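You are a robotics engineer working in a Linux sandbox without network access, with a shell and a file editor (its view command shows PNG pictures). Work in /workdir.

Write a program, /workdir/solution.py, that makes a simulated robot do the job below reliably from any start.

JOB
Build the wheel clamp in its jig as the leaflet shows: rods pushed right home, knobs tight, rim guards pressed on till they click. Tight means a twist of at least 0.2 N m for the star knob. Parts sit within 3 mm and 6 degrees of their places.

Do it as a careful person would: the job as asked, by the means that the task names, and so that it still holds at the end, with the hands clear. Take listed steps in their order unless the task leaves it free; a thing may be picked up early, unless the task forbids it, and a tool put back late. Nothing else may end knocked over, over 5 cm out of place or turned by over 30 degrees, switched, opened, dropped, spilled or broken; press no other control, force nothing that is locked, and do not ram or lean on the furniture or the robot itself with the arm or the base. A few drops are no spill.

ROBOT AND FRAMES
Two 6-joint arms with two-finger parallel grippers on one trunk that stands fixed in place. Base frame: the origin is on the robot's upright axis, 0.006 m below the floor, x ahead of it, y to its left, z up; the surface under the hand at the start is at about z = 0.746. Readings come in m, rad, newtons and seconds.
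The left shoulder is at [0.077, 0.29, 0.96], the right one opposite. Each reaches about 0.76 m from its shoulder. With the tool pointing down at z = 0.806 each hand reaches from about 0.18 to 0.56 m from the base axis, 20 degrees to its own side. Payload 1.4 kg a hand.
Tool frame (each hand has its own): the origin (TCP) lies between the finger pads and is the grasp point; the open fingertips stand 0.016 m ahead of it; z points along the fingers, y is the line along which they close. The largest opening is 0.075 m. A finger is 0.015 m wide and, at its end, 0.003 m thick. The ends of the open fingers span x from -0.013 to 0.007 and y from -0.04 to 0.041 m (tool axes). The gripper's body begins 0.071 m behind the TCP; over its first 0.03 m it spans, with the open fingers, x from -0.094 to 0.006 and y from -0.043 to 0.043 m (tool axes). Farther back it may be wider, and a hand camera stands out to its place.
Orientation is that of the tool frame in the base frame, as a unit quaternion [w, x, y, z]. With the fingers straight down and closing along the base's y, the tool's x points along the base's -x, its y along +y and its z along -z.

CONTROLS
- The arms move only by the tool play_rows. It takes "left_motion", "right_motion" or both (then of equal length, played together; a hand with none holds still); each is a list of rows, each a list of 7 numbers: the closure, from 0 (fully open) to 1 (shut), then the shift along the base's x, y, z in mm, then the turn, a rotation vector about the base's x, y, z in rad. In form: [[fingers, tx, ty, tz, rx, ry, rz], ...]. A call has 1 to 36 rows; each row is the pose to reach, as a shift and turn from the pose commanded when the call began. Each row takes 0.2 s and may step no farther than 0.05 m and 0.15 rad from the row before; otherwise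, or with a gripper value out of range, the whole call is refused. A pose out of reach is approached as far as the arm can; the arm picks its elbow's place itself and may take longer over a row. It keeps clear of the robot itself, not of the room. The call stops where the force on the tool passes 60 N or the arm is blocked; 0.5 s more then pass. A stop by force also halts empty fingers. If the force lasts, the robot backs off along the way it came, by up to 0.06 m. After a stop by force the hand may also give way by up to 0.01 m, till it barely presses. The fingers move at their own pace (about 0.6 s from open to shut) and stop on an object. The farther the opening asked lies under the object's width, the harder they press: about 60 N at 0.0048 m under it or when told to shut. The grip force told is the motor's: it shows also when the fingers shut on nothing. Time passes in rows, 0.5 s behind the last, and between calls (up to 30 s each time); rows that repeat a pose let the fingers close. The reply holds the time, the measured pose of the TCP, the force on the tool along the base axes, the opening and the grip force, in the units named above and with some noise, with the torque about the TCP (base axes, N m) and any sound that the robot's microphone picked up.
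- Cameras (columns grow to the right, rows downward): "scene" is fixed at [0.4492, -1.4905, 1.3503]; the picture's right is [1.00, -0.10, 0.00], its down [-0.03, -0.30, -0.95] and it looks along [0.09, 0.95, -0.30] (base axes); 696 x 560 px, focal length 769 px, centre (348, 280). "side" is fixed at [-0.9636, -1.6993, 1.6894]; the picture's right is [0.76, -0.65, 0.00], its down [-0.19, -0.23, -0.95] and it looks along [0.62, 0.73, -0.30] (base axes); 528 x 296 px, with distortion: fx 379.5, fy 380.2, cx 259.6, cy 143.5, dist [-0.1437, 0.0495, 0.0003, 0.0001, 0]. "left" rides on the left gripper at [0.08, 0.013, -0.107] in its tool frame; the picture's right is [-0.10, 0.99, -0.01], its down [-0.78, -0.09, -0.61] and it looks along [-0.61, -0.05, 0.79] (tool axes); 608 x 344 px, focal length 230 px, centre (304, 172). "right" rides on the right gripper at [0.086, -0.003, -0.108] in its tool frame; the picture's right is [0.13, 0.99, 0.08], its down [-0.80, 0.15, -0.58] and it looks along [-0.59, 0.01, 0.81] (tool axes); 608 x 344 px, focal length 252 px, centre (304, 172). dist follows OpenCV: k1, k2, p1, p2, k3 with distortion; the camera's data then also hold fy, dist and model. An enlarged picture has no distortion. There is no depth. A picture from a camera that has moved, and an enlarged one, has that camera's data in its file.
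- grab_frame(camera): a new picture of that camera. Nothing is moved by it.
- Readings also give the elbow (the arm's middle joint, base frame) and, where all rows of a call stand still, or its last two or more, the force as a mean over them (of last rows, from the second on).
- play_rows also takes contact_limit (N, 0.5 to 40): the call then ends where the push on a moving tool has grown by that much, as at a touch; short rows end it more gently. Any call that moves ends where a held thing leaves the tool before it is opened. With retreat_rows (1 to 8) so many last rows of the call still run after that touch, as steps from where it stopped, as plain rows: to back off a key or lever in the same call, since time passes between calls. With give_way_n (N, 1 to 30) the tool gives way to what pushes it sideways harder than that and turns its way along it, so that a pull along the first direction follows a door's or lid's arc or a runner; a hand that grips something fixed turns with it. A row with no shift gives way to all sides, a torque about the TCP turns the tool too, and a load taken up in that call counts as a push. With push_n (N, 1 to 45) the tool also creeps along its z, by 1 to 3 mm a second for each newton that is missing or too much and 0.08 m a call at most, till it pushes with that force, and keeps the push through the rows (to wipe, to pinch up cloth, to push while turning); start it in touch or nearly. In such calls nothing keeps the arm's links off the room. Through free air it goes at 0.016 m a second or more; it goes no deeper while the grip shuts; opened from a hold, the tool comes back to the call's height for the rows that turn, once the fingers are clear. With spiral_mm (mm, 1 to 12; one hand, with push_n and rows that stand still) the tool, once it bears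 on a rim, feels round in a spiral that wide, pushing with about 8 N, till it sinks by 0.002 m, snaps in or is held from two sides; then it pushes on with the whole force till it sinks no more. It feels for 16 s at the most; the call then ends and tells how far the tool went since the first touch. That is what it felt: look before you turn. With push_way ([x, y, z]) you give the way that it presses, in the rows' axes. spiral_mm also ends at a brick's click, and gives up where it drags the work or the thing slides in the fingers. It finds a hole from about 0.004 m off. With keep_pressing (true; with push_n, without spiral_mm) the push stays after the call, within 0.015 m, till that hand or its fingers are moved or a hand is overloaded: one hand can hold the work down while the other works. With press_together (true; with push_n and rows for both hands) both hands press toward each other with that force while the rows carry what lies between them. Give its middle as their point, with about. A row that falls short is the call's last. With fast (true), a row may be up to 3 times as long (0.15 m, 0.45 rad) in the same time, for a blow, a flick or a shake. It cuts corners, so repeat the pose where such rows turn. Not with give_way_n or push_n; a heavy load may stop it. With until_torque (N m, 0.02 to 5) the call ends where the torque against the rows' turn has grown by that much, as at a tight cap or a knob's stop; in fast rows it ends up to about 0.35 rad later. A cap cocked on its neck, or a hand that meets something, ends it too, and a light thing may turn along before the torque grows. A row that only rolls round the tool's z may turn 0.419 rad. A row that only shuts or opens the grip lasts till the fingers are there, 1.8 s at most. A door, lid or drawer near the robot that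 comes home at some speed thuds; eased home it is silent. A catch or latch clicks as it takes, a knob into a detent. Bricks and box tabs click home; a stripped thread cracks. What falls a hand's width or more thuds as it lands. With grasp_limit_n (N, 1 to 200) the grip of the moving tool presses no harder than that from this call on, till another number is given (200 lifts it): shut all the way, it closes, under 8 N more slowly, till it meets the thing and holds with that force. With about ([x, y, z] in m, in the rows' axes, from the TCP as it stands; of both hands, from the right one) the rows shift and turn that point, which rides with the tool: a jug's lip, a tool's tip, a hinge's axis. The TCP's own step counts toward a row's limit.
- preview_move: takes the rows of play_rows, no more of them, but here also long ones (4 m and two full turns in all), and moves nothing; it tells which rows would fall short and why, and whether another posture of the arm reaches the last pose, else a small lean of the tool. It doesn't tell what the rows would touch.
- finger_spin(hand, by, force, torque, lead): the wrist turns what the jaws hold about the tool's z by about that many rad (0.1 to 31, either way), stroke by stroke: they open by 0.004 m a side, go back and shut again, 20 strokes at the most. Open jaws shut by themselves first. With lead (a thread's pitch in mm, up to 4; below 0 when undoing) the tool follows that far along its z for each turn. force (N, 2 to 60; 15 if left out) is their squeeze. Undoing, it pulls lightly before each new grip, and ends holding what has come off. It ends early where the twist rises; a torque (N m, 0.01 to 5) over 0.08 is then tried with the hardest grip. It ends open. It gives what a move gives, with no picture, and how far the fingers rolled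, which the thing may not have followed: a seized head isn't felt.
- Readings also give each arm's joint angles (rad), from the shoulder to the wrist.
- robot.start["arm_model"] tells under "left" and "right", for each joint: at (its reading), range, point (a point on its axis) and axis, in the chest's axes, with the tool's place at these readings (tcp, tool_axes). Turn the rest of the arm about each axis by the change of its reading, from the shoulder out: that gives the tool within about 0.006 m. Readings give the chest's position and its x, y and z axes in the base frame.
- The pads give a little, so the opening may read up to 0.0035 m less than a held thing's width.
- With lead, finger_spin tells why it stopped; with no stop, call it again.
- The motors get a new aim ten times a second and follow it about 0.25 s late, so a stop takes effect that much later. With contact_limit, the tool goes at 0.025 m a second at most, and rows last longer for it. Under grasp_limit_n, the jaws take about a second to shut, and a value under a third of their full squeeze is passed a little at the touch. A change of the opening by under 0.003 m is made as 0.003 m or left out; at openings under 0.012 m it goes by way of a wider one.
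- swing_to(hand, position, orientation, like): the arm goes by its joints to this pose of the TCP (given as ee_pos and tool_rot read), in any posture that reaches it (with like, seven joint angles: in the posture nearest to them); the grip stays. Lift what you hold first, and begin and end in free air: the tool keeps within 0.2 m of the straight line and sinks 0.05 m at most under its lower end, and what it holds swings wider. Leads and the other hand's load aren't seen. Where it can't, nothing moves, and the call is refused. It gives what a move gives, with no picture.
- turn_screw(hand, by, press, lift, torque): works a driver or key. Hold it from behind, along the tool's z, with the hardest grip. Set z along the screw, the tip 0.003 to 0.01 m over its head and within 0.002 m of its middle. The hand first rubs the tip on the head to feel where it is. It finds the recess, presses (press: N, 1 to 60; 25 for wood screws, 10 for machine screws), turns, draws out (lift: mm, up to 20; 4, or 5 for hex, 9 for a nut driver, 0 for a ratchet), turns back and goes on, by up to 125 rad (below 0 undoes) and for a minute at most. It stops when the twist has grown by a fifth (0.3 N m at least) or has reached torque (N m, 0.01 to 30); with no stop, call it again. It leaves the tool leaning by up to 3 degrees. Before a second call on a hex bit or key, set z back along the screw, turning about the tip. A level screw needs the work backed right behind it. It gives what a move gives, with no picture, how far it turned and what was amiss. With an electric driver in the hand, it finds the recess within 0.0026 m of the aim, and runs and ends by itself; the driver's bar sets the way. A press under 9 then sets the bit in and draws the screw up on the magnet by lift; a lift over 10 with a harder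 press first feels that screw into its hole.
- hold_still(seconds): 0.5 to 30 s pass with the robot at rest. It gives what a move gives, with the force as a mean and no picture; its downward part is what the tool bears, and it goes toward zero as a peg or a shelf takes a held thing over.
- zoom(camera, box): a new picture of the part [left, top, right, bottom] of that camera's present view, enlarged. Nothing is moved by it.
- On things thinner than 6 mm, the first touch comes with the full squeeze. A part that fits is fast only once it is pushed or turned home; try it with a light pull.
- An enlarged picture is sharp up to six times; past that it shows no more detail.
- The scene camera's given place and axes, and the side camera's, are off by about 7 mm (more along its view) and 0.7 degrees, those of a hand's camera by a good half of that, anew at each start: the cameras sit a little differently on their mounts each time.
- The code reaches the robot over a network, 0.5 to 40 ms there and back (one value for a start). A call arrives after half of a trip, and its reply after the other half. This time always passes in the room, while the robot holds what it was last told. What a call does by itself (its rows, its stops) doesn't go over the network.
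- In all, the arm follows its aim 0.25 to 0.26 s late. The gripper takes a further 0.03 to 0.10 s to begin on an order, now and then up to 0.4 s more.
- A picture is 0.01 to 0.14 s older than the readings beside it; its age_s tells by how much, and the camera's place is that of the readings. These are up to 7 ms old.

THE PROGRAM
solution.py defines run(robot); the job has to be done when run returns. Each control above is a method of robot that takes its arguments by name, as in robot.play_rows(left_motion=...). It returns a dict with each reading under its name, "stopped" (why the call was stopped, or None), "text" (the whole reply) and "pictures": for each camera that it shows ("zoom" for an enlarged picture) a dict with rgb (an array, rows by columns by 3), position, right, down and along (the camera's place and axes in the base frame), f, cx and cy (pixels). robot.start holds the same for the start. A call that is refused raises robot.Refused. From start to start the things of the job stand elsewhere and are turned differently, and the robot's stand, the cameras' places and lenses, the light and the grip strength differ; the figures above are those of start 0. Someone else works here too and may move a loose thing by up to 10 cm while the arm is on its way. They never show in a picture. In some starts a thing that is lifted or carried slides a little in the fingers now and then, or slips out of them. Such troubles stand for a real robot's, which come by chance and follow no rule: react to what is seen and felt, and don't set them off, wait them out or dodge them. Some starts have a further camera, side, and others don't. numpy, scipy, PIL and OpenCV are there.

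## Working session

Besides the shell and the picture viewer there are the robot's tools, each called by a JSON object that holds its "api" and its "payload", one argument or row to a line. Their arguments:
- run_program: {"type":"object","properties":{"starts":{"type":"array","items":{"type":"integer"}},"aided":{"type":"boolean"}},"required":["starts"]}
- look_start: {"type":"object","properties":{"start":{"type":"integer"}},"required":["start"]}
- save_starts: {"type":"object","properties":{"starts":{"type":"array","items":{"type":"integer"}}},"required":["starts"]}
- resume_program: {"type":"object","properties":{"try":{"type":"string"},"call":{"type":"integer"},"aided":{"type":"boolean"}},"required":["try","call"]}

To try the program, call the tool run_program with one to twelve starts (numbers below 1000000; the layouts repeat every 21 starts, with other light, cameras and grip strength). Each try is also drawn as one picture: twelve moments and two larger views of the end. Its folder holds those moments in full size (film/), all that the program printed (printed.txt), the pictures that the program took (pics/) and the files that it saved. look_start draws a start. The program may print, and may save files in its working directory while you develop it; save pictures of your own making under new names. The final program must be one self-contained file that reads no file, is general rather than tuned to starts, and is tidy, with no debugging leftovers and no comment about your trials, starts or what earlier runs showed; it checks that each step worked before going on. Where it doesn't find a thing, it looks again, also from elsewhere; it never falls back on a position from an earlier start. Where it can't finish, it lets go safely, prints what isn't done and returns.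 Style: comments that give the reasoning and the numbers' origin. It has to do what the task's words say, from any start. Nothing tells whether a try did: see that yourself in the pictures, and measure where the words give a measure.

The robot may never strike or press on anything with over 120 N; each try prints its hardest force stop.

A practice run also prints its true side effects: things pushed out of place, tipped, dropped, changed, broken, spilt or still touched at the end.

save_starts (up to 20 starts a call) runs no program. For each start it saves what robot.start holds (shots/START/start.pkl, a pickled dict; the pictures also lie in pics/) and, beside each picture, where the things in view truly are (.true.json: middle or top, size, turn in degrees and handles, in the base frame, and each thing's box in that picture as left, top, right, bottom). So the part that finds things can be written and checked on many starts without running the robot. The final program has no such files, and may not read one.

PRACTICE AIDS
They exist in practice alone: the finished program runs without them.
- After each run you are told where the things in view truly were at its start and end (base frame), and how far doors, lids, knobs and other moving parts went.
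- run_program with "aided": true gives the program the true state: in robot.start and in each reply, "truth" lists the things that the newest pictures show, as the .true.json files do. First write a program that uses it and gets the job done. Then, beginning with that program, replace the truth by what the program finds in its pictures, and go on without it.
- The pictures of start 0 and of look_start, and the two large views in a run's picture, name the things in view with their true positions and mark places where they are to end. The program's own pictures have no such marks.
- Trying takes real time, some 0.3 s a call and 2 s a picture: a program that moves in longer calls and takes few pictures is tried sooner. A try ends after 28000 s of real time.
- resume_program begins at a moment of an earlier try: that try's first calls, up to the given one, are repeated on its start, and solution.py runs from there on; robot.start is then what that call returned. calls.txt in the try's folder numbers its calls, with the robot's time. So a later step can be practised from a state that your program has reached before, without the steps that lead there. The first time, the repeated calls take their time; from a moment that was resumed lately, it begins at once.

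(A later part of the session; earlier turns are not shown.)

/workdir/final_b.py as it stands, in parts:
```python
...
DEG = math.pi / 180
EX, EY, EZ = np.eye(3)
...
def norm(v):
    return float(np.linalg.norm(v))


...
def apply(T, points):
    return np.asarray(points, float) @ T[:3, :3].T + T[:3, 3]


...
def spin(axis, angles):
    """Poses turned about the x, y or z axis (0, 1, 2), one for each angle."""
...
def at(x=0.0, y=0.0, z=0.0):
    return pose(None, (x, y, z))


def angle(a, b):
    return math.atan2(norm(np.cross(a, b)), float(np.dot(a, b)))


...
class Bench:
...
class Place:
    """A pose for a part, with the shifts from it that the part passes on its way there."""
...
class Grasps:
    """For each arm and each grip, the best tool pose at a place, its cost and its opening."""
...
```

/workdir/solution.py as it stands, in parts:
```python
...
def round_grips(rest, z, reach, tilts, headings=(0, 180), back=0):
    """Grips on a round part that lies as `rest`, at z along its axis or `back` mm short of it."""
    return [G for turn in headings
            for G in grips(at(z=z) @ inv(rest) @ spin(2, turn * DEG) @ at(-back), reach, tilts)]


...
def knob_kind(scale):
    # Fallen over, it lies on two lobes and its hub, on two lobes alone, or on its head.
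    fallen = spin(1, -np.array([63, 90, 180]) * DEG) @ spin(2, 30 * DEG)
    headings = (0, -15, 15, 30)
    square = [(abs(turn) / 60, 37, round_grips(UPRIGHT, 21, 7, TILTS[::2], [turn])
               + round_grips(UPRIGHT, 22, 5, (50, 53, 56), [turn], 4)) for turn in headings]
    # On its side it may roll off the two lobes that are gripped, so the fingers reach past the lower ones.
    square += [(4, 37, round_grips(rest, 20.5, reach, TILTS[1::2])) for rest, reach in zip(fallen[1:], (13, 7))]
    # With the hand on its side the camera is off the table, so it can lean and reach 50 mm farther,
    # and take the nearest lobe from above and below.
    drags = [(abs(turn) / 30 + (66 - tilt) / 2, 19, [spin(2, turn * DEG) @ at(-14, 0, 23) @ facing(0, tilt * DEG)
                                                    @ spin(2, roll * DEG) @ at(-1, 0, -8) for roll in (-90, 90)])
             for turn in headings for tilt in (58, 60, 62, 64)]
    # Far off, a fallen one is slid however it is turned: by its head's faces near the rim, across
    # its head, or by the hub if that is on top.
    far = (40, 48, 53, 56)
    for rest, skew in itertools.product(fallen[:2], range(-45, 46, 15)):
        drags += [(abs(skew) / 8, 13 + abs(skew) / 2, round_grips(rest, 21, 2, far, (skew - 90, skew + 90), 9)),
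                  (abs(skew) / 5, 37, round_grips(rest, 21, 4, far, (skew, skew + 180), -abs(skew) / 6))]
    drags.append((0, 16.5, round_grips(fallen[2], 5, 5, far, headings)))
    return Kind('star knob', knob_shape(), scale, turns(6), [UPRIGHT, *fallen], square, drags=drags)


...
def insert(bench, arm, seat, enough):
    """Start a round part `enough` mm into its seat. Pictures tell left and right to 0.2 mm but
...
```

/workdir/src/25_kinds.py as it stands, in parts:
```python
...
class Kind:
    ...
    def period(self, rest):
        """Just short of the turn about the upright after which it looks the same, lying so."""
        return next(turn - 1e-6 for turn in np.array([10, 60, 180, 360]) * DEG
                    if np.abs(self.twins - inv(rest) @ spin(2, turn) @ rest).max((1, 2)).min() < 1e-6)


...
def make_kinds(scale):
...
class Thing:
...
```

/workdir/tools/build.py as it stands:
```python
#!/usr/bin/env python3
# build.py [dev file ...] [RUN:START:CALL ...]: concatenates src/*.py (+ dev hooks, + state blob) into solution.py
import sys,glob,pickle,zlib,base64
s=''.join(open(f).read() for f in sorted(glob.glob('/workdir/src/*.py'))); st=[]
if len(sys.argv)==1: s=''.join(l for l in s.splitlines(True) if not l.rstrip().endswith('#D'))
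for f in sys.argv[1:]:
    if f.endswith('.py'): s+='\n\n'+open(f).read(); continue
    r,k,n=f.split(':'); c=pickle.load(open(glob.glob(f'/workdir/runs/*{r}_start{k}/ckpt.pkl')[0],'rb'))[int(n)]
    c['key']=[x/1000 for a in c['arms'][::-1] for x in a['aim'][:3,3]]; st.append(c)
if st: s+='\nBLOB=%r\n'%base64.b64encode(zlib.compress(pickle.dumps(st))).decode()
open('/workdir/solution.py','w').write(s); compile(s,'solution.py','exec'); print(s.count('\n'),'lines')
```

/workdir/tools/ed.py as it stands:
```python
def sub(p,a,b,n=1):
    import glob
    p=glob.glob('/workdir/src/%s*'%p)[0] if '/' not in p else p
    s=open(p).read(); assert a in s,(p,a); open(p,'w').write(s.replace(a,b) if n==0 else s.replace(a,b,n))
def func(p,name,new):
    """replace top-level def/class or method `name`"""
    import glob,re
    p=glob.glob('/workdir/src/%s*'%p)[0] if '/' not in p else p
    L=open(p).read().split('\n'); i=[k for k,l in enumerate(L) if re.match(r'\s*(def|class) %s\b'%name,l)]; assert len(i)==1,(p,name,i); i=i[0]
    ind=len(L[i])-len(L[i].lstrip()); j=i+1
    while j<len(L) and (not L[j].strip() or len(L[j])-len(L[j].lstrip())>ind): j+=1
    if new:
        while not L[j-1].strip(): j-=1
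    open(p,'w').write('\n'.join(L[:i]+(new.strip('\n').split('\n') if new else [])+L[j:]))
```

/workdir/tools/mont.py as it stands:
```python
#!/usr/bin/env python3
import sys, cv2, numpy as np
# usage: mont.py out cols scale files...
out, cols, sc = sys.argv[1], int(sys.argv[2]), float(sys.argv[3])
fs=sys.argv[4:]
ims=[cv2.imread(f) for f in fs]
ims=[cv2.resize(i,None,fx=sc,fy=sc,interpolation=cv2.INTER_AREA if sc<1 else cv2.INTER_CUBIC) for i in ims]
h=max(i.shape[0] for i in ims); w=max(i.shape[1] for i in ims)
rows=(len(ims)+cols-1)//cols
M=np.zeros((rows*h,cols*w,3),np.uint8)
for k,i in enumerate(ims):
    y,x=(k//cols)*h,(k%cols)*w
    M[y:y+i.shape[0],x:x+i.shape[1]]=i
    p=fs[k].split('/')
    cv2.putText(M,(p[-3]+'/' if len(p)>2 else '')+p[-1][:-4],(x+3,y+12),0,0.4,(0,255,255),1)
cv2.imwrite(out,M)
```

```bash
cd /workdir; tools/lg 074 85 0 9999 "TROUBLE|CKPT|move|tight|AGAIN|end;|Error" | tail -60
```

```text
[2] move end bracket [704. 423. 745.] left 9.8 45 45 to [471. 471. 729.]
[26] move end bracket [470. 470. 745.] left 4.3 15 15 to end bracket
[61] CKPT end bracket
[61] move head carriage [505. 578. 752.] left 4.2 15 15 to head carriage
[99] CKPT head carriage
[99] move sliding bracket [652. 596. 752.] left 9.8 45 45 to sliding bracket
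[136] CKPT sliding bracket
[136] move guide rod [383. 198. 750.] right 4.7 22 28 to far guide rod
[203] CKPT far guide rod
[203] move clamp claw [517. -222. 762.] right 3.5 0 0 to [390. -410. 729.]
[228] move clamp claw [494. -57. 762.] right 3.3 10 10 to [450. 10. 729.]
[254] move guide rod [432. 190. 750.] right 4.0 28 20 to near guide rod
[258] move guide rod [432. 197. 750.] right 4.3 35 20 to near guide rod
[330] CKPT near guide rod
[330] move star knob [407. -13. 744.] left 4.2 20 20 to star knob of the head carriage
[504] tight? 1.041244555953697 0.9853663429529275 None
[508] CKPT star knob of the head carriage
[508] move star knob [613. -113. 747.] right 15.6 37 48 to [510. -60. 729.]
[511] move star knob [610. -107. 747.] right 14.7 37 48 to [510. -60. 729.]
[534] move star knob [511. -61. 744.] left 5.1 30 30 to star knob of the sliding bracket
[733] tight? 0.7379046011246605 0.5520330096195925 None
[737] CKPT star knob of the sliding bracket
[737] move clamp claw [465. 119. 762.] left 5.8 35 35 to far claw of the end bracket
[769] CKPT far claw of the end bracket
[769] move clamp claw [452. 10. 762.] left 6.5 40 40 to far claw of the sliding bracket
[805] CKPT far claw of the sliding bracket
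[805] move clamp claw [391. -409. 762.] right 7.5 0 0 to [430. 0. 729.]
[828] move clamp claw [430. 2. 762.] left 3.7 0 0 to near claw of the end bracket
[877] CKPT near claw of the end bracket
[877] move clamp claw [689. -227. 762.] right 6.8 40 40 to near claw of the sliding bracket
[913] CKPT near claw of the sliding bracket
[913] move rim guard [350. -148. 749.] left 6.5 35 35 to rim guard on the far claw of the end bracket
[956] CKPT rim guard on the far claw of the end bracket
[956] move rim guard [347. -15. 739.] right 12.2 40 30 to [430. 0. 729.]
[981] move rim guard [423. 3. 741.] left 6.6 40 40 to rim guard on the far claw of the sliding bracket
[1023] CKPT rim guard on the far claw of the sliding bracket
[1023] move rim guard [367. -343. 739.] right 14.2 23 50 to [430. 0. 729.]
[1047] move rim guard [430. -3. 741.] left 3.7 0 0 to rim guard on the near claw of the end bracket
[1083] CKPT rim guard on the near claw of the end bracket
[1083] move rim guard [416. -307. 739.] right 8.1 45 45 to rim guard on the near claw of the sliding bracket
[1119] CKPT rim guard on the near claw of the sliding bracket
[1119] end; cpu 62
```

```bash
cd /workdir && cat > /tmp/r2.py <<'EOF'
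import sys,pickle,glob,types,numpy as np
src=''.join(l for f in sorted(glob.glob('/workdir/src/*.py')) for l in open(f) if not l.rstrip().endswith('#D'))
exec(src)
st=pickle.load(open('/workdir/shots/1/start.pkl','rb'))
b=Bench(types.SimpleNamespace(start=st)); b.table=738; b.unseen=0; b.scale=1.05; b.kinds=make_kinds(b.scale); b.arms=b.arms[:1]
kind=b.kinds['star knob']
for k,rs in ((0,range(690,770,10)),(1,(660,700)),(2,(660,700)),(3,(690,))):
    rest=kind.rests[k]; rest=at(*-apply(rest,kind.middle)[:2])@rest
    for r in rs:
        row=[]
        for h in np.arange(0,min(kind.period(rest),181*DEG),(10 if k in (0,3) else 30)*DEG):
            th=Thing(kind,at(60+r,-300,b.table)@spin(2,h)@rest); b.things=[th]
            g=Grasps(b,th,Place(th.T),kind.drags); i=g.costs[0].argmin(); T=g.tools[0,i]
            row.append('%s c%.1f w%.0f t%.0f s%.0f'%('old' if i<32 else 'NEW',g.costs[0,i],kind.drags.widths[i],angle(T[:3,2],-EZ)/DEG,math.asin(T[2,1])/DEG))
        print(k,r,' | '.join(row))
EOF
python3 /tmp/r2.py
```

```text
0 690 NEW c3.9 w22 t60 s59 | NEW c3.4 w29 t51 s51 | NEW c3.4 w29 t51 s51 | NEW c3.4 w29 t51 s51 | NEW c3.4 w29 t51 s51 | NEW c3.4 w29 t51 s-51
0 700 NEW c3.9 w22 t60 s59 | NEW c3.4 w29 t51 s51 | NEW c3.4 w29 t51 s51 | NEW c3.4 w29 t51 s51 | NEW c3.4 w29 t51 s51 | NEW c3.4 w29 t51 s-51
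0 710 NEW c3.9 w22 t60 s59 | NEW c3.4 w29 t51 s51 | NEW c3.4 w29 t51 s51 | NEW c3.4 w29 t51 s51 | NEW c3.4 w29 t51 s-51 | NEW c3.4 w29 t51 s-51
0 720 NEW c3.9 w22 t60 s59 | NEW c3.4 w29 t51 s51 | NEW c3.4 w29 t51 s51 | NEW c3.5 w29 t51 s51 | NEW c3.4 w29 t51 s-51 | NEW c3.4 w29 t51 s-51
0 730 NEW c3.9 w22 t60 s59 | NEW c3.6 w29 t51 s51 | NEW c3.8 w29 t51 s51 | NEW c4.2 w22 t62 s59 | NEW c3.8 w29 t51 s-51 | NEW c3.6 w29 t51 s-51
0 740 NEW c3.9 w22 t60 s59 | NEW c3.9 w22 t60 s59 | NEW c4.2 w22 t62 s59 | NEW c4.7 w22 t63 s59 | NEW c4.2 w22 t62 s-59 | NEW c3.9 w22 t60 s59
0 750 NEW c4.3 w22 t60 s59 | NEW c4.2 w22 t62 s59 | NEW c4.7 w22 t63 s59 | old c5.1 w20 t58 s-58 | NEW c4.7 w22 t63 s-59 | NEW c4.2 w22 t62 s-59
0 760 old c6.3 w20 t64 s64 | old c6.2 w20 t64 s-64 | old c6.4 w20 t64 s-64 | old c6.3 w20 t64 s-64 | old c6.4 w20 t64 s64 | old c6.2 w20 t64 s64
1 660 NEW c1.3 w39 t48 s-0 | NEW c1.3 w39 t48 s-0 | NEW c1.3 w14 t48 s0 | NEW c1.3 w14 t48 s0 | NEW c1.2 w14 t47 s-27 | NEW c1.2 w14 t47 s-27 | NEW c1.3 w39 t48 s0
1 700 NEW c2.9 w39 t53 s-0 | NEW c5.3 w37 t53 s-0 | NEW c3.5 w22 t53 s0 | NEW c2.5 w14 t53 s0 | NEW c1.9 w14 t53 s-27 | NEW c2.3 w22 t42 s40 | NEW c4.1 w29 t52 s-51
2 660 NEW c1.3 w39 t48 s-0 | old c1.2 w20 t39 s22 | NEW c1.2 w14 t47 s27 | NEW c1.3 w14 t48 s0 | NEW c1.5 w14 t48 s0 | NEW c2.8 w39 t48 s-0 | NEW c1.3 w39 t48 s0
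2 700 NEW c3.0 w39 t53 s-0 | NEW c2.7 w22 t53 s26 | NEW c1.9 w14 t53 s27 | NEW c2.7 w14 t53 s0 | NEW c4.5 w29 t53 s0 | NEW c7.3 w37 t53 s-0 | NEW c2513.6 w39 t56 s0
3 690 NEW c2.0 w17 t53 s0 | NEW c2.0 w17 t53 s0 | NEW c2.0 w17 t53 s0 | NEW c2.0 w17 t53 s-0 | NEW c2.0 w17 t53 s-0 | NEW c2.0 w17 t53 s-0
```

```bash
cd /workdir && cat > /tmp/e.py <<'EOF'
import sys; sys.path.insert(0,'tools')
from ed import *
sub('25_', "[(abs(skew) / 8, 13 + abs(skew) / 2,", "[(8 + abs(skew) / 8, 13 + abs(skew) / 2,")
sub('25_', "(abs(skew) / 5, 37, round_grips(rest, 21, 4", "(8 + abs(skew) / 5, 37, round_grips(rest, 21, 4")
sub('25_', "drags.append((0, 16.5,", "drags.append((8, 16.5,")
sub('25_', "    # its head, or by the hub if that is on top.\n", "    # its head, or by the hub if that is on top. These holds are less sure, so they cost more.\n")
EOF
python3 /tmp/e.py; python3 /tmp/r2.py | cut -c1-150; python3 tools/build.py && grep -nE "#D|\bP\(|ckpt|terr\(|view\.log|traceback|pickle|open\(" solution.py; cp solution.py final_c.py; awk 'length>125' solution.py | wc -l
```

```text
0 690 old c4.8 w20 t58 s-58 | old c4.8 w20 t58 s-58 | old c4.8 w20 t58 s58 | old c5.1 w20 t58 s-58 | old c4.8 w20 t58 s-58 | old c4.8 w20 t58 s-58
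0 700 old c4.8 w20 t58 s-58 | old c4.8 w20 t58 s-58 | old c4.8 w20 t58 s58 | old c5.1 w20 t58 s-58 | old c4.8 w20 t58 s-58 | old c4.8 w20 t58 s-58
0 710 old c4.8 w20 t58 s-58 | old c4.8 w20 t58 s-58 | old c5.0 w20 t60 s60 | old c5.1 w20 t58 s-58 | old c5.0 w20 t60 s-60 | old c4.8 w20 t58 s-58
0 720 old c4.8 w20 t58 s-58 | old c4.8 w20 t58 s-58 | old c5.0 w20 t58 s-58 | old c5.1 w20 t58 s-58 | old c5.0 w20 t58 s58 | old c4.8 w20 t58 s-58
0 730 old c4.8 w20 t58 s-58 | old c4.8 w20 t58 s-58 | old c5.0 w20 t58 s-58 | old c5.1 w20 t58 s-58 | old c5.0 w20 t58 s58 | old c4.8 w20 t58 s58
0 740 old c4.8 w20 t58 s-58 | old c4.8 w20 t58 s-58 | old c5.0 w20 t58 s-58 | old c5.1 w20 t58 s-58 | old c5.0 w20 t58 s58 | old c4.8 w20 t58 s58
0 750 old c5.1 w20 t58 s58 | old c5.0 w20 t58 s-58 | old c5.1 w20 t60 s-60 | old c5.1 w20 t58 s-58 | old c5.1 w20 t60 s60 | old c5.0 w20 t58 s58
0 760 old c6.3 w20 t64 s64 | old c6.2 w20 t64 s-64 | old c6.4 w20 t64 s-64 | old c6.3 w20 t64 s-64 | old c6.4 w20 t64 s64 | old c6.2 w20 t64 s64
1 660 NEW c5.3 w39 t48 s-0 | NEW c5.3 w39 t48 s-0 | old c3.2 w20 t53 s-12 | old c2.5 w20 t40 s-8 | old c3.2 w20 t53 s-12 | NEW c5.2 w14 t47 s-27 | NEW
1 700 NEW c6.9 w39 t53 s-0 | NEW c9.3 w37 t53 s-0 | old c3.7 w20 t53 s-12 | old c3.2 w20 t53 s-12 | NEW c5.9 w14 t53 s-27 | NEW c6.3 w22 t42 s40 | NEW
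2 660 old c2.8 w20 t35 s31 | old c1.2 w20 t39 s22 | old c2.3 w20 t51 s18 | old c3.8 w20 t51 s18 | NEW c5.5 w14 t48 s0 | NEW c6.8 w39 t48 s-0 | NEW c5.
2 700 NEW c7.0 w39 t53 s-0 | old c3.1 w20 t51 s19 | old c2.6 w20 t51 s18 | NEW c6.7 w14 t53 s0 | NEW c8.5 w29 t53 s0 | NEW c11.3 w37 t53 s-0 | NEW c25
3 690 NEW c6.0 w17 t53 s0 | NEW c6.0 w17 t53 s0 | NEW c6.0 w17 t53 s0 | NEW c6.0 w17 t53 s-0 | NEW c6.0 w17 t53 s-0 | NEW c6.0 w17 t53 s-0
3108 lines
2
```

{"api": "run_program", "payload": {
  "starts": [86,87,88,89,90,106]
}}

```text
start 86: the program ran to its end; ended at 3758 s after 2240 calls; force stops 0; side effects: none; picture: runs/075_start86/film.png
truly, at the start (base frame, m): end bracket middle [0.663, 0.159, 0.757], turned -19.0 degrees; head carriage middle [0.365, 0.48, 0.764], turned 179.0 degrees; sliding bracket middle [0.495, 0.393, 0.764], turned 158.0 degrees; guide rod middle [0.316, 0.148, 0.749], turned 180.0 degrees; guide rod middle [0.393, 0.106, 0.762], turned 178.0 degrees; clamp claw middle [0.545, 0.076, 0.781], turned -173.0 degrees; clamp claw middle [0.412, -0.452, 0.773], turned -79.0 degrees; clamp claw middle [0.452, -0.089, 0.773], turned 169.0 degrees; clamp claw middle [0.549, -0.273, 0.773], turned -98.0 degrees; star knob middle [0.666, -0.079, 0.757], turned -121.0 degrees; star knob middle [0.629, -0.147, 0.757], turned -159.0 degrees; rim guard middle [0.348, -0.1, 0.751], turned 137.0 degrees; rim guard middle [0.335, -0.235, 0.759], turned 8.0 degrees; rim guard middle [0.352, -0.193, 0.761], turned -94.0 degrees; rim guard middle [0.355, -0.266, 0.761], turned -115.0 degrees
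truly, at the end (base frame, m): end bracket middle [0.542, 0.243, 0.789], turned -92.0 degrees; head carriage middle [0.537, 0.12, 0.796], turned 87.0 degrees; sliding bracket middle [0.533, -0.001, 0.796], turned 88.0 degrees; guide rod middle [0.574, 0.098, 0.788], turned -2.0 degrees; guide rod middle [0.499, 0.101, 0.788], turned 178.0 degrees; clamp claw middle [0.412, -0.452, 0.773], turned -79.0 degrees; clamp claw middle [0.452, -0.089, 0.773], turned 169.0 degrees; clamp claw middle [0.455, -0.114, 0.752], turned 61.0 degrees; rim guard middle [0.348, -0.1, 0.751], turned 137.0 degrees; rim guard middle [0.41, -0.034, 0.751], turned -2.0 degrees; rim guard middle [0.352, -0.193, 0.761], turned -94.0 degrees; rim guard middle [0.369, -0.401, 0.753], turned -108.0 degrees
Trying again: the end bracket cannot be put down as it is held
Trying again: the clamp claw did not stay where it was put
Trying again: the star knob is not on its stud
Trying again: the star knob is not on its stud
Trying again: the star knob is not on its stud
Trying again: the star knob is gone from its place
Trying again: a star knob was not found
Trying again: the star knob lies where no grip serves
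Trying again: a star knob was not found
Trying again: a star knob was not found
Trying again: a star knob was not found
Trying again: a star knob was not found
Stopped: a star knob was not found. Not done: star knob of the sliding bracket, far claw of the end bracket, far claw of the sliding bracket, near claw of the end bracket, near claw of the sliding bracket, rim guard on the far claw of the end bracket, rim guard on the far claw of the sliding bracket, rim guard on the near claw of the end bracket, rim guard on the near claw of the sliding bracket.

start 87: the program ran to its end; ended at 1924 s after 1242 calls; force stops 0; side effects: none; picture: runs/075_start87/film.png
truly, at the start (base frame, m): end bracket middle [0.612, 0.43, 0.765], turned 52.0 degrees; head carriage middle [0.437, 0.345, 0.772], turned -149.0 degrees; sliding bracket middle [0.6, 0.256, 0.772], turned 50.0 degrees; guide rod middle [0.316, 0.05, 0.756], turned -4.0 degrees; guide rod middle [0.402, 0.046, 0.765], turned -96.0 degrees; clamp claw middle [0.59, -0.262, 0.781], turned -141.0 degrees; clamp claw middle [0.473, -0.201, 0.781], turned -112.0 degrees; clamp claw middle [0.654, -0.119, 0.781], turned -106.0 degrees; clamp claw middle [0.489, -0.424, 0.781], turned -81.0 degrees; star knob middle [0.666, -0.065, 0.764], turned -10.0 degrees; star knob middle [0.475, -0.257, 0.764], turned 3.0 degrees; rim guard middle [0.309, -0.146, 0.759], turned 172.0 degrees; rim guard middle [0.327, -0.289, 0.768], turned -102.0 degrees; rim guard middle [0.308, -0.385, 0.768], turned -52.0 degrees; rim guard middle [0.429, -0.501, 0.759], turned -145.0 degrees
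truly, at the end (base frame, m): end bracket middle [0.542, 0.178, 0.798], turned -93.0 degrees; head carriage middle [0.535, 0.05, 0.805], turned -93.0 degrees; sliding bracket middle [0.527, -0.076, 0.805], turned 86.0 degrees; guide rod middle [0.494, 0.03, 0.797], turned -3.0 degrees; guide rod middle [0.572, 0.026, 0.797], turned -3.0 degrees; clamp claw middle [0.603, -0.081, 0.826], turned -147.0 degrees; clamp claw middle [0.617, 0.173, 0.826], turned -44.0 degrees; clamp claw middle [0.452, -0.07, 0.826], turned -110.0 degrees; clamp claw middle [0.466, 0.181, 0.826], turned -43.0 degrees; star knob middle [0.527, -0.076, 0.829], turned 128.0 degrees; star knob middle [0.535, 0.05, 0.829], turned -79.0 degrees; rim guard middle [0.452, -0.07, 0.858], turned -144.0 degrees; rim guard middle [0.617, 0.173, 0.858], turned -102.0 degrees; rim guard middle [0.603, -0.081, 0.858], turned -114.0 degrees; rim guard middle [0.466, 0.181, 0.858], turned 155.0 degrees
Trying again: the head carriage is gone from its place
The clamp is built.

start 88: the program ran to its end; ended at 2576 s after 1647 calls; force stops 0; side effects: none; picture: runs/075_start88/film.png
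truly, at the start (base frame, m): end bracket middle [0.589, 0.363, 0.765], turned 127.0 degrees; head carriage middle [0.345, 0.383, 0.772], turned -112.0 degrees; sliding bracket middle [0.49, 0.254, 0.772], turned -75.0 degrees; guide rod middle [0.34, -0.002, 0.77], turned -174.0 degrees; guide rod middle [0.389, 0.003, 0.77], turned -174.0 degrees; clamp claw middle [0.504, -0.222, 0.782], turned 77.0 degrees; clamp claw middle [0.506, 0.089, 0.79], turned -122.0 degrees; clamp claw middle [0.324, -0.206, 0.782], turned -36.0 degrees; clamp claw middle [0.607, -0.345, 0.782], turned -101.0 degrees; star knob middle [0.624, -0.193, 0.765], turned 124.0 degrees; star knob middle [0.384, -0.467, 0.773], turned -78.0 degrees; rim guard middle [0.372, -0.212, 0.759], turned 107.0 degrees; rim guard middle [0.327, -0.315, 0.759], turned -101.0 degrees; rim guard middle [0.385, -0.333, 0.767], turned 92.0 degrees; rim guard middle [0.679, -0.293, 0.759], turned 105.0 degrees
truly, at the end (base frame, m): end bracket middle [0.518, 0.149, 0.798], turned -84.0 degrees; head carriage middle [0.53, 0.021, 0.805], turned -84.0 degrees; sliding bracket middle [0.542, -0.105, 0.805], turned -84.0 degrees; guide rod middle [0.571, 0.004, 0.798], turned 6.0 degrees; guide rod middle [0.493, -0.004, 0.798], turned -174.0 degrees; clamp claw middle [0.442, 0.139, 0.826], turned -39.0 degrees; clamp claw middle [0.593, 0.155, 0.826], turned -123.0 degrees; clamp claw middle [0.618, -0.098, 0.826], turned -100.0 degrees; clamp claw middle [0.467, -0.112, 0.826], turned -143.0 degrees; star knob middle [0.53, 0.021, 0.829], turned 107.0 degrees; star knob middle [0.542, -0.105, 0.829], turned -158.0 degrees; rim guard middle [0.593, 0.155, 0.858], turned 101.0 degrees; rim guard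 middle [0.442, 0.139, 0.858], turned 175.0 degrees; rim guard middle [0.618, -0.098, 0.858], turned -88.0 degrees; rim guard middle [0.467, -0.112, 0.858], turned 147.0 degrees
Trying again: the clamp claw did not stay where it was put
Trying again: a clamp claw was not found
Trying again: the clamp claw is gone from its place
Trying again: the clamp claw did not stay where it was put
The clamp is built.

start 89: the program ran to its end; ended at 1933 s after 1249 calls; force stops 0; side effects: none; picture: runs/075_start89/film.png
truly, at the start (base frame, m): end bracket middle [0.659, 0.376, 0.76], turned 57.0 degrees; head carriage middle [0.408, 0.387, 0.767], turned -74.0 degrees; sliding bracket middle [0.556, 0.562, 0.767], turned -85.0 degrees; guide rod middle [0.318, 0.176, 0.751], turned 176.0 degrees; guide rod middle [0.431, 0.132, 0.751], turned -178.0 degrees; clamp claw middle [0.536, -0.213, 0.776], turned -132.0 degrees; clamp claw middle [0.516, -0.386, 0.776], turned 48.0 degrees; clamp claw middle [0.666, -0.199, 0.776], turned 79.0 degrees; clamp claw middle [0.574, -0.06, 0.776], turned 80.0 degrees; star knob middle [0.632, -0.118, 0.76], turned -147.0 degrees; star knob middle [0.504, -0.115, 0.76], turned 111.0 degrees; rim guard middle [0.355, -0.185, 0.762], turned 11.0 degrees; rim guard middle [0.297, -0.166, 0.754], turned -158.0 degrees; rim guard middle [0.354, -0.271, 0.762], turned 87.0 degrees; rim guard middle [0.311, -0.35, 0.754], turned 58.0 degrees
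truly, at the end (base frame, m): end bracket middle [0.545, 0.298, 0.792], turned -91.0 degrees; head carriage middle [0.543, 0.173, 0.799], turned -91.0 degrees; sliding bracket middle [0.54, 0.05, 0.799], turned -91.0 degrees; guide rod middle [0.58, 0.152, 0.792], turned -1.0 degrees; guide rod middle [0.504, 0.153, 0.792], turned -1.0 degrees; clamp claw middle [0.471, 0.298, 0.82], turned -134.0 degrees; clamp claw middle [0.466, 0.051, 0.82], turned -107.0 degrees; clamp claw middle [0.615, 0.049, 0.82], turned 86.0 degrees; clamp claw middle [0.619, 0.296, 0.82], turned 84.0 degrees; star knob middle [0.54, 0.05, 0.822], turned -41.0 degrees; star knob middle [0.543, 0.173, 0.822], turned -138.0 degrees; rim guard middle [0.615, 0.049, 0.851], turned -48.0 degrees; rim guard middle [0.471, 0.298, 0.851], turned 121.0 degrees; rim guard middle [0.466, 0.051, 0.851], turned 140.0 degrees; rim guard middle [0.619, 0.296, 0.851], turned -72.0 degrees
The clamp is built.

start 90: the program ran to its end; ended at 2174 s after 1401 calls; force stops 0; side effects: none; picture: runs/075_start90/film.png
truly, at the start (base frame, m): end bracket middle [0.54, 0.393, 0.756], turned -16.0 degrees; head carriage middle [0.416, 0.374, 0.762], turned -170.0 degrees; sliding bracket middle [0.73, 0.433, 0.762], turned -16.0 degrees; guide rod middle [0.387, 0.071, 0.747], turned -179.0 degrees; guide rod middle [0.514, 0.073, 0.747], turned 180.0 degrees; clamp claw middle [0.713, -0.314, 0.772], turned -150.0 degrees; clamp claw middle [0.441, -0.183, 0.779], turned 71.0 degrees; clamp claw middle [0.772, -0.239, 0.772], turned 0.0 degrees; clamp claw middle [0.55, -0.311, 0.772], turned -13.0 degrees; star knob middle [0.755, -0.068, 0.755], turned 93.0 degrees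; star knob middle [0.637, -0.154, 0.755], turned -152.0 degrees; rim guard middle [0.382, -0.226, 0.749], turned -109.0 degrees; rim guard middle [0.428, -0.308, 0.757], turned -65.0 degrees; rim guard middle [0.394, -0.28, 0.749], turned -104.0 degrees; rim guard middle [0.43, -0.474, 0.749], turned 134.0 degrees
truly, at the end (base frame, m): end bracket middle [0.61, 0.233, 0.788], turned -89.0 degrees; head carriage middle [0.612, 0.109, 0.794], turned -89.0 degrees; sliding bracket middle [0.614, -0.015, 0.794], turned -90.0 degrees; guide rod middle [0.651, 0.088, 0.787], turned 1.0 degrees; guide rod middle [0.575, 0.087, 0.787], turned -179.0 degrees; clamp claw middle [0.536, 0.23, 0.815], turned -127.0 degrees; clamp claw middle [0.685, 0.234, 0.815], turned 105.0 degrees; clamp claw middle [0.54, -0.015, 0.815], turned 3.0 degrees; clamp claw middle [0.688, -0.014, 0.815], turned 3.0 degrees; star knob middle [0.614, -0.015, 0.818], turned 159.0 degrees; star knob middle [0.612, 0.109, 0.818], turned -65.0 degrees; rim guard middle [0.685, 0.234, 0.846], turned -79.0 degrees; rim guard middle [0.688, -0.014, 0.846], turned -168.0 degrees; rim guard middle [0.54, -0.015, 0.846], turned 78.0 degrees; rim guard middle [0.536, 0.23, 0.846], turned 152.0 degrees
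Trying again: the rim guard is gone from its place
The clamp is built.

start 106: the program ran to its end; ended at 3253 s after 2052 calls; force stops 0; side effects: none; picture: runs/075_start106/film.png
truly, at the start (base frame, m): end bracket middle [0.699, 0.427, 0.753], turned 97.0 degrees; head carriage middle [0.501, 0.58, 0.76], turned -75.0 degrees; sliding bracket middle [0.648, 0.597, 0.76], turned -32.0 degrees; guide rod middle [0.378, 0.202, 0.757], turned 175.0 degrees; guide rod middle [0.428, 0.197, 0.757], turned 175.0 degrees; clamp claw middle [0.461, 0.126, 0.77], turned -68.0 degrees; clamp claw middle [0.514, -0.215, 0.77], turned 114.0 degrees; clamp claw middle [0.49, -0.051, 0.77], turned -16.0 degrees; clamp claw middle [0.687, -0.219, 0.77], turned -6.0 degrees; star knob middle [0.729, 0.008, 0.752], turned -172.0 degrees; star knob middle [0.615, -0.188, 0.752], turned 137.0 degrees; rim guard middle [0.343, -0.008, 0.746], turned -115.0 degrees; rim guard middle [0.348, -0.141, 0.756], turned -103.0 degrees; rim guard middle [0.413, -0.299, 0.746], turned -109.0 degrees; rim guard middle [0.366, -0.336, 0.746], turned 6.0 degrees
truly, at the end (base frame, m): end bracket middle [0.581, 0.322, 0.787], turned -95.0 degrees; head carriage middle [0.567, 0.187, 0.802], turned -95.0 degrees; sliding bracket middle [0.558, 0.06, 0.794], turned -95.0 degrees; guide rod middle [0.607, 0.174, 0.798], turned 15.0 degrees; guide rod middle [0.513, 0.008, 0.784], turned 6.0 degrees; clamp claw middle [0.461, 0.13, 0.747], turned -53.0 degrees; clamp claw middle [0.383, -0.396, 0.77], turned 109.0 degrees; clamp claw middle [0.446, 0.012, 0.77], turned -13.0 degrees; clamp claw middle [0.687, -0.219, 0.77], turned -6.0 degrees; star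 knob middle [0.699, -0.062, 0.752], turned -171.0 degrees; star knob middle [0.399, -0.009, 0.752], turned 160.0 degrees; rim guard middle [0.343, -0.008, 0.746], turned -115.0 degrees; rim guard middle [0.348, -0.141, 0.756], turned -103.0 degrees; rim guard middle [0.413, -0.299, 0.746], turned -109.0 degrees; rim guard middle [0.366, -0.336, 0.746], turned 6.0 degrees
Trying again: the head carriage is gone from its place
Trying again: the guide rod is not in its bores
Trying again: the guide rod is not in its bores
Trying again: the guide rod is not in its bores
Trying again: the guide rod is not in its bores
Trying again: the guide rod is not in its bores
Trying again: the guide rod is not in its bores
Trying again: the guide rod is not in its bores
Stopped: the guide rod is not in its bores. Not done: near guide rod, star knob of the head carriage, star knob of the sliding bracket, far claw of the end bracket, far claw of the sliding bracket, near claw of the end bracket, near claw of the sliding bracket, rim guard on the far claw of the end bracket, rim guard on the far claw of the sliding bracket, rim guard on the near claw of the end bracket, rim guard on the near claw of the sliding bracket.
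```

```bash
cd /workdir; python3 -c "
import cv2,numpy as np
a=[cv2.imread(f'runs/075_start{s}/film.png')[600:] for s in (86,106)]
cv2.imwrite('v/b.png',np.vstack(a))"; cat > /tmp/k.py <<'EOF'
# zooms that are centred on a point
import json,glob,numpy as np,sys
run=sys.argv[1]; p=np.array(list(map(float,sys.argv[2:5]))); tol=float(sys.argv[5])
out=[]
for f in sorted(glob.glob(f'runs/{run}/pics/*zoom.json'),key=lambda f:int(f.split('/')[-1].split('_')[0])):
    d=json.load(open(f))
    ray=np.array(d['along'])+(304-d['cx'])/d['f']*np.array(d['right'])+(172-d['cy'])/d['f']*np.array(d['down']); ray/=np.linalg.norm(ray)
    if np.linalg.norm(np.cross(p-d['position'],ray))<tol: out.append(f.split('/')[-1].split('_')[0])
print(' '.join(out))
EOF
python3 /tmp/k.py 075_start106 0.57 0.19 0.795 0.05 | cut -c1-700;  python3 /tmp/k.py 075_start86 0.537 0.12 0.82 0.05 | cut -c1-900
```

```text
016 035 040 045 047 050 303 304 306 308 318 530 772 1004 1233 1462 1682 1899
016 018 026 038 044 046 049 154 191 193 196 200 378 379 381 383 393 615 616 618 620 622 624 630 632 634 636 638 641 645 647 649 651 656 658 660 662 664 666 668 681 689 691 693 760 840 864 871 873 875 940 1016 1044 1051 1053 1055 1077 1078 1080 1082 1093 1107 1118 1129 1140 1151 1163 1174 1185 1196 1207 1219 1231 1241 1251 1262 1273 1281 1292 1364 1441 1518 1596 1673 1752 1831 1907 1910 1984 2065 2142 2218 2295
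```

View /workdir/v/b.png

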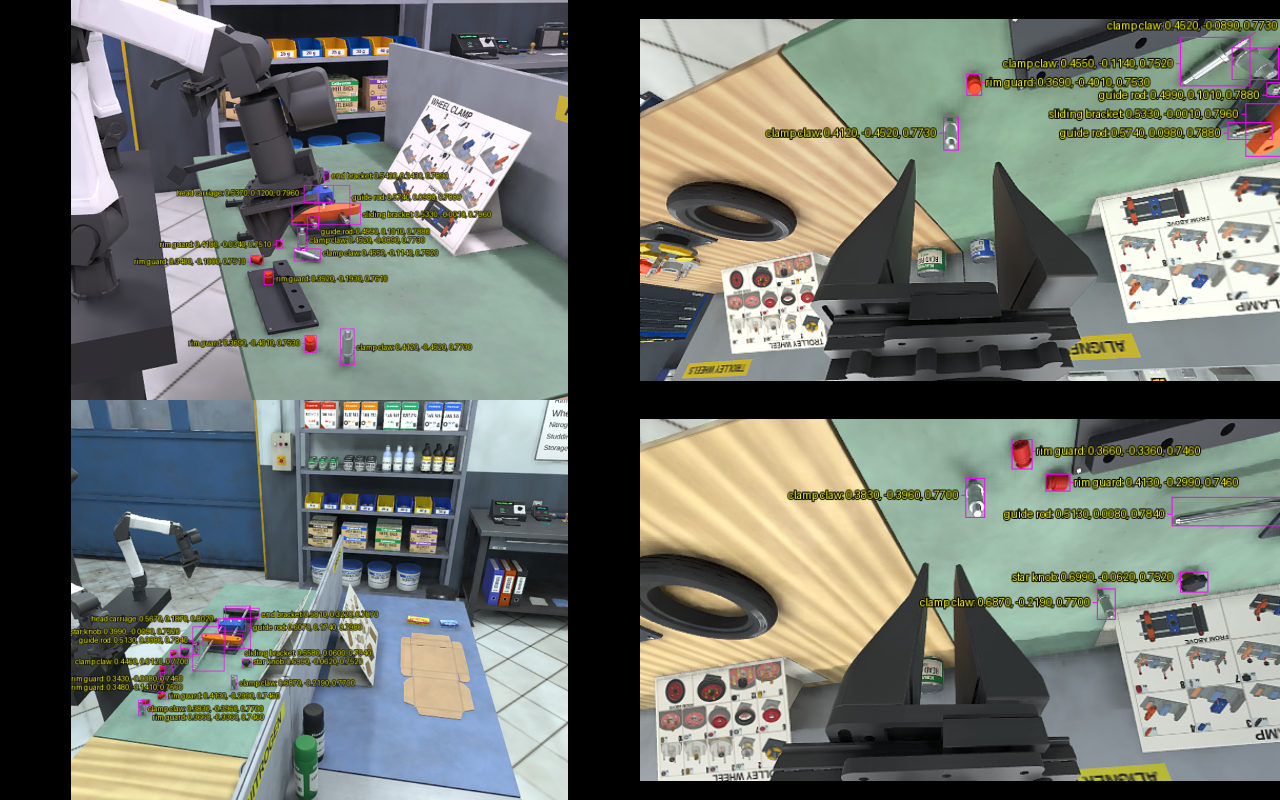

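```bash
cd /workdir && ls runs/075_start106/pics | grep png | sort -n | awk -F_ '$1>=318 && $1<=545' | sed 's/_zoom.png//' | tr '\n' ' '; python3 tools/mont.py v/a.png 4 0.5 runs/075_start86/pics/{615,624,632,638,651,656,668,681,689,691,693,1082}_zoom.png
```

```text
318 321 323 325 331 334 335 337 339 341 343 345 347 355 359 361 365 368 372 375 379 381 424 426 429 432 437 439 445 447 450 452 457 459 467 469 471 475 477 481 483 487 489 495 497 528 530 533 536_right.png 539_right.png 541_right.png 543_right.png 545_right.png 
```

View /workdir/v/a.png

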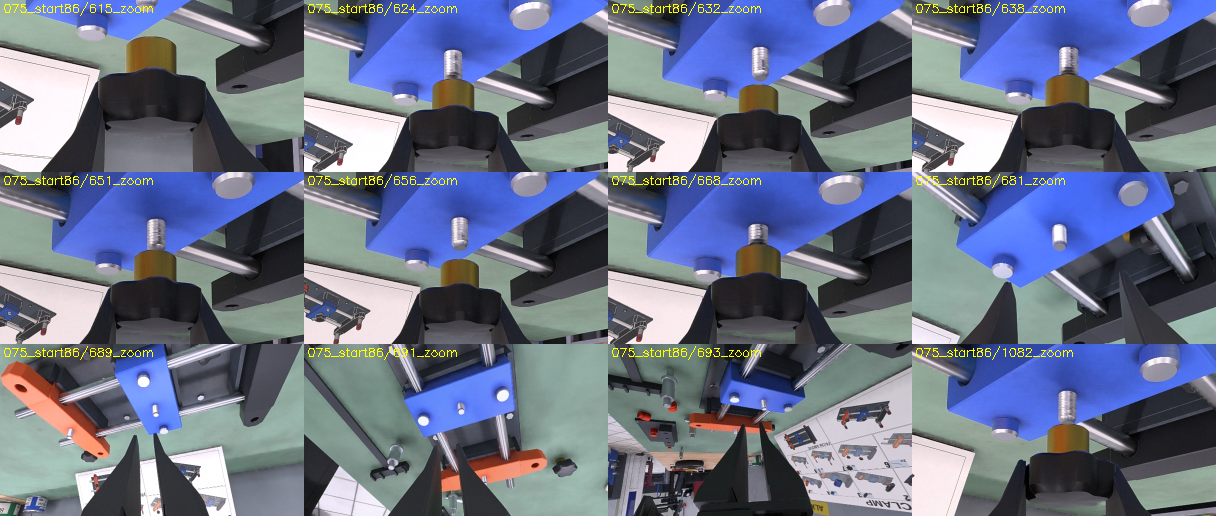

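```bash
cd /workdir && python3 tools/mont.py v/a.png 4 0.5 runs/075_start106/pics/{318,355,372,375,379,381,424,450,452,459,495,497,528,530,533}_zoom.png; cat > /tmp/s.py <<'EOF'
import glob,re,collections
st=collections.defaultdict(list)
for f in sorted(glob.glob('runs/0[4-7]*/printed.txt')):
    cur=None
    for l in open(f,errors='ignore'):
        m=re.search(r'\] move (star knob|clamp claw|rim guard) \[.*?\] (\w+) [\d.]+ (\d+) (\d+) to ([a-z].*)',l)
        if m: cur=[m[1],int(m[4]),0]; continue
        if cur and 'MISSED' in l: cur[2]+=1
        if cur and ('CKPT' in l or '] move' in l):
            st[cur[0],min(cur[1]//10*10,60)].append(cur[2] if 'trouble' not in l else -1-cur[2]); cur=None
for k in sorted(st): print(k,len(st[k]),dict(collections.Counter(st[k])))
EOF
python3 /tmp/s.py
```

```text
('clamp claw', 0) 47 {0: 36, 1: 10, -8: 1}
('clamp claw', 10) 24 {0: 20, 3: 1, 1: 2, -1: 1}
('clamp claw', 20) 35 {0: 31, 1: 4}
('clamp claw', 30) 38 {0: 33, 1: 4, 2: 1}
('clamp claw', 40) 27 {0: 24, 2: 2, 1: 1}
('clamp claw', 50) 3 {0: 3}
('rim guard', 0) 21 {0: 14, 1: 7}
('rim guard', 10) 11 {0: 7, 2: 1, 1: 2, -1: 1}
('rim guard', 20) 8 {0: 6, 1: 2}
('rim guard', 30) 15 {0: 13, 1: 2}
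('rim guard', 40) 88 {0: 78, -1: 7, 2: 2, 1: 1}
('rim guard', 50) 25 {0: 20, -1: 3, 2: 2}
('rim guard', 60) 14 {-8: 1, -1: 2, 1: 1, 0: 10}
('star knob', 0) 13 {0: 11, -1: 1, 1: 1}
('star knob', 10) 17 {0: 14, 1: 1, -1: 2}
('star knob', 20) 29 {-1: 3, 0: 25, 1: 1}
('star knob', 30) 18 {0: 15, -1: 2, 1: 1}
('star knob', 40) 14 {0: 14}
('star knob', 50) 8 {0: 7, -1: 1}
```

View /workdir/v/a.png

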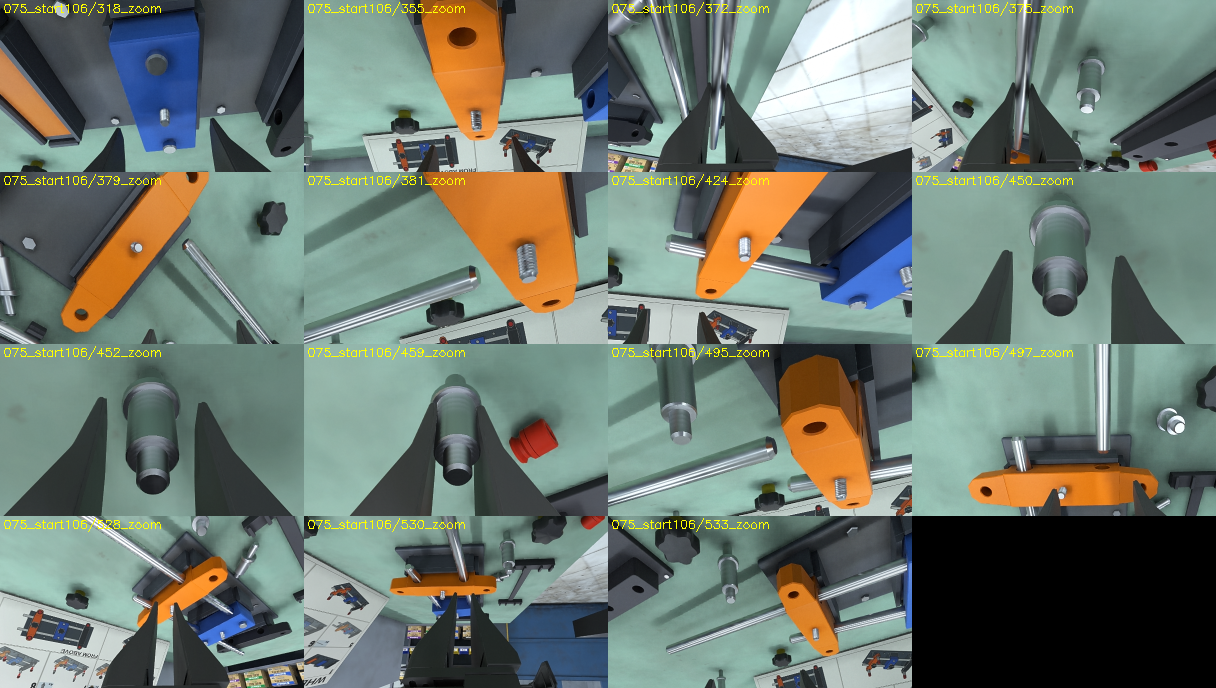

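```bash
cd /workdir && tools/lg 074 85 174 203; cat runs/0[4-7]*/printed.txt | grep -a "rod short" | awk '{print int($7+100.5)-100}' | sort -n | uniq -c | tr '\n' ';'; cat > /tmp/s.py <<'EOF'
import glob,re,numpy as np
np.set_printoptions(precision=1,suppress=True,linewidth=160)
rows=[]
for f in sorted(glob.glob('runs/0[4-7]*/printed.txt')):
    cur=None; far=True
    for l in open(f,errors='ignore'):
        if 'to near guide rod' in l: far=False
        if '] shove' in l: cur=[]; continue
        m=re.search(r'glide \[(.*?)\] \[(.*?)\]',l)
        if m and cur is not None: cur.append(list(map(float,(m[1]+' '+m[2]).split()))); continue
        if cur and ('push' in l or 'STIR' in l):
            c=np.array(cur); m=re.search(r'push \[(.*?)\]',l)
            if far: rows.append((0.6*c[:,2].sum(),c[-1,2],c[-1,8]-c[0,8],0.6*c[:,3].sum(),c[-1,3],0.6*c[:,0].sum(),float(m[1].split()[1]) if m else 99,f[5:17]))
            cur=None
rows.sort()
print(len(rows)); 
for r in rows[:8]+rows[-5:]: print(np.array(r[:7]),r[7])
print(np.percentile([r[:7] for r in rows],[5,50,95],axis=0)); print([ (np.array(r[:7]),r[7]) for r in rows if r[6]==99])
EOF
python3 /tmp/s.py
```

```text
[174] glide [0.43 -0.33 1.28 -0.12 0.15 0.26] [-3.5 -2.3 -2.9]
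[175] glide [-0.47 -1.73 1.19 -0.09 0.28 0.22] [-4.4 -3.5 -2.6]
[176] glide [-0.05 1.27 -0.6 0.22 -0.16 0.02] [-6. -3.8 -1.8]
[177] glide [-0.43 0.48 -0.19 0.18 0.05 -0.02] [-5.3 -3.9 -2.5]
[178] short 0.7
[181] shove right 2.4 [0.32 0.62 -0.72] [0.15 -0.78 -0.6 ] None
[188] glide [-1.01 -0.32 -0.5 0.07 -0.1 -0.01] [0.9 0.9 -0.1]
[189] glide [1.15 5.17 1.65 0.8 -0.42 0.22] [-2.9 -2.7 2.3]
[190] glide [1.44 6.66 1.63 0.78 -0.21 0.17] [-4.9 -3.9 2.7]
[191] glide [1.15 5.45 0.42 0.34 -0.05 0.04] [-5.1 -3.3 3.1]
[192] glide [1.28 5.64 -0.16 0.18 -0.4 0.01] [-7. -4.8 3.9]
[193] glide [1.52 3.22 -1.22 -0.07 -0.24 -0.19] [-5.2 -2.2 3.1]
[194] glide [1.68 4.41 -0.96 -0.59 -0.43 -0.22] [-6.3 -3.2 3.6]
[195] glide [1.44 1.81 -1.87 -0.77 0.13 -0.34] [0.8 -1. 2.6]
[196] glide [0.93 0.6 -1.07 -0.64 -0.34 -0.38] [-9.3 -4.6 6.3]
[198] push [3.93 -7.98 -4.32 -1.26 -0.65 -1.3 ] [-2. -16. 1.7]
[203] host 0.54 297 [-2.13 1.12 -0.06 0.26 0.14 0.29] slidi
[203] rod short 0.0 seen 1.9 score 0.74 1
[203] CKPT far guide rod
[203] move clamp claw [517. -222. 762.] right 3.5 0 0 to [390. -410. 729.]
      2 0;     14 1;     75 2;      5 3;49
[-6.5 -1.6  5.9 -1.6 -0.5  1.2 -7.2] 049_start44/
[-6.1 -1.9  4.9 -1.2 -0.9  0.5 -4.2] 045_start32/
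[-5.6 -2.1  7.4 -0.7 -0.5  5.8 -5.8] 040_start1/p
[-5.  -1.2  3.7 -1.8 -0.5 -2.1 -2.9] 043_start7/p
[-4.7 -1.6  5.2 -1.2 -0.4 -0.  -7.6] 052_start54/
[-3.5 -1.2  4.3 -1.5 -0.3  2.5 -2.4] 052_start70/
[-3.5 -1.4  5.4 -0.8 -0.5 -2.2 -6.8] 043_start12/
[-3.3 -1.3  7.5 -0.5 -0.7  3.1 -9.3] 049_start43/
[ 2.5 -0.5  2.9  1.2 -0.3  4.9 -8.6] 051_start45/
[ 2.5 -0.3 -2.4  0.6  0.1  0.3 -8.1] 051_start51/
[ 3.8  0.1  1.   0.8  0.2  2.4 -3.7] 052_start56/
[ 5.  -0.3 -1.4  1.3  0.3  2.9 -7.5] 040_start6/p
[ 6.9  1.3 -2.5  1.   0.   3.7 -6.2] 043_start11/
[[-5.4 -2.  -0.7 -1.4 -0.7 -2.4 -8.5]
 [-1.2 -1.   3.5 -0.1 -0.4  1.7 -6.4]
 [ 3.3  0.   6.3  1.1  0.2  5.1 -3.6]]
[]
```

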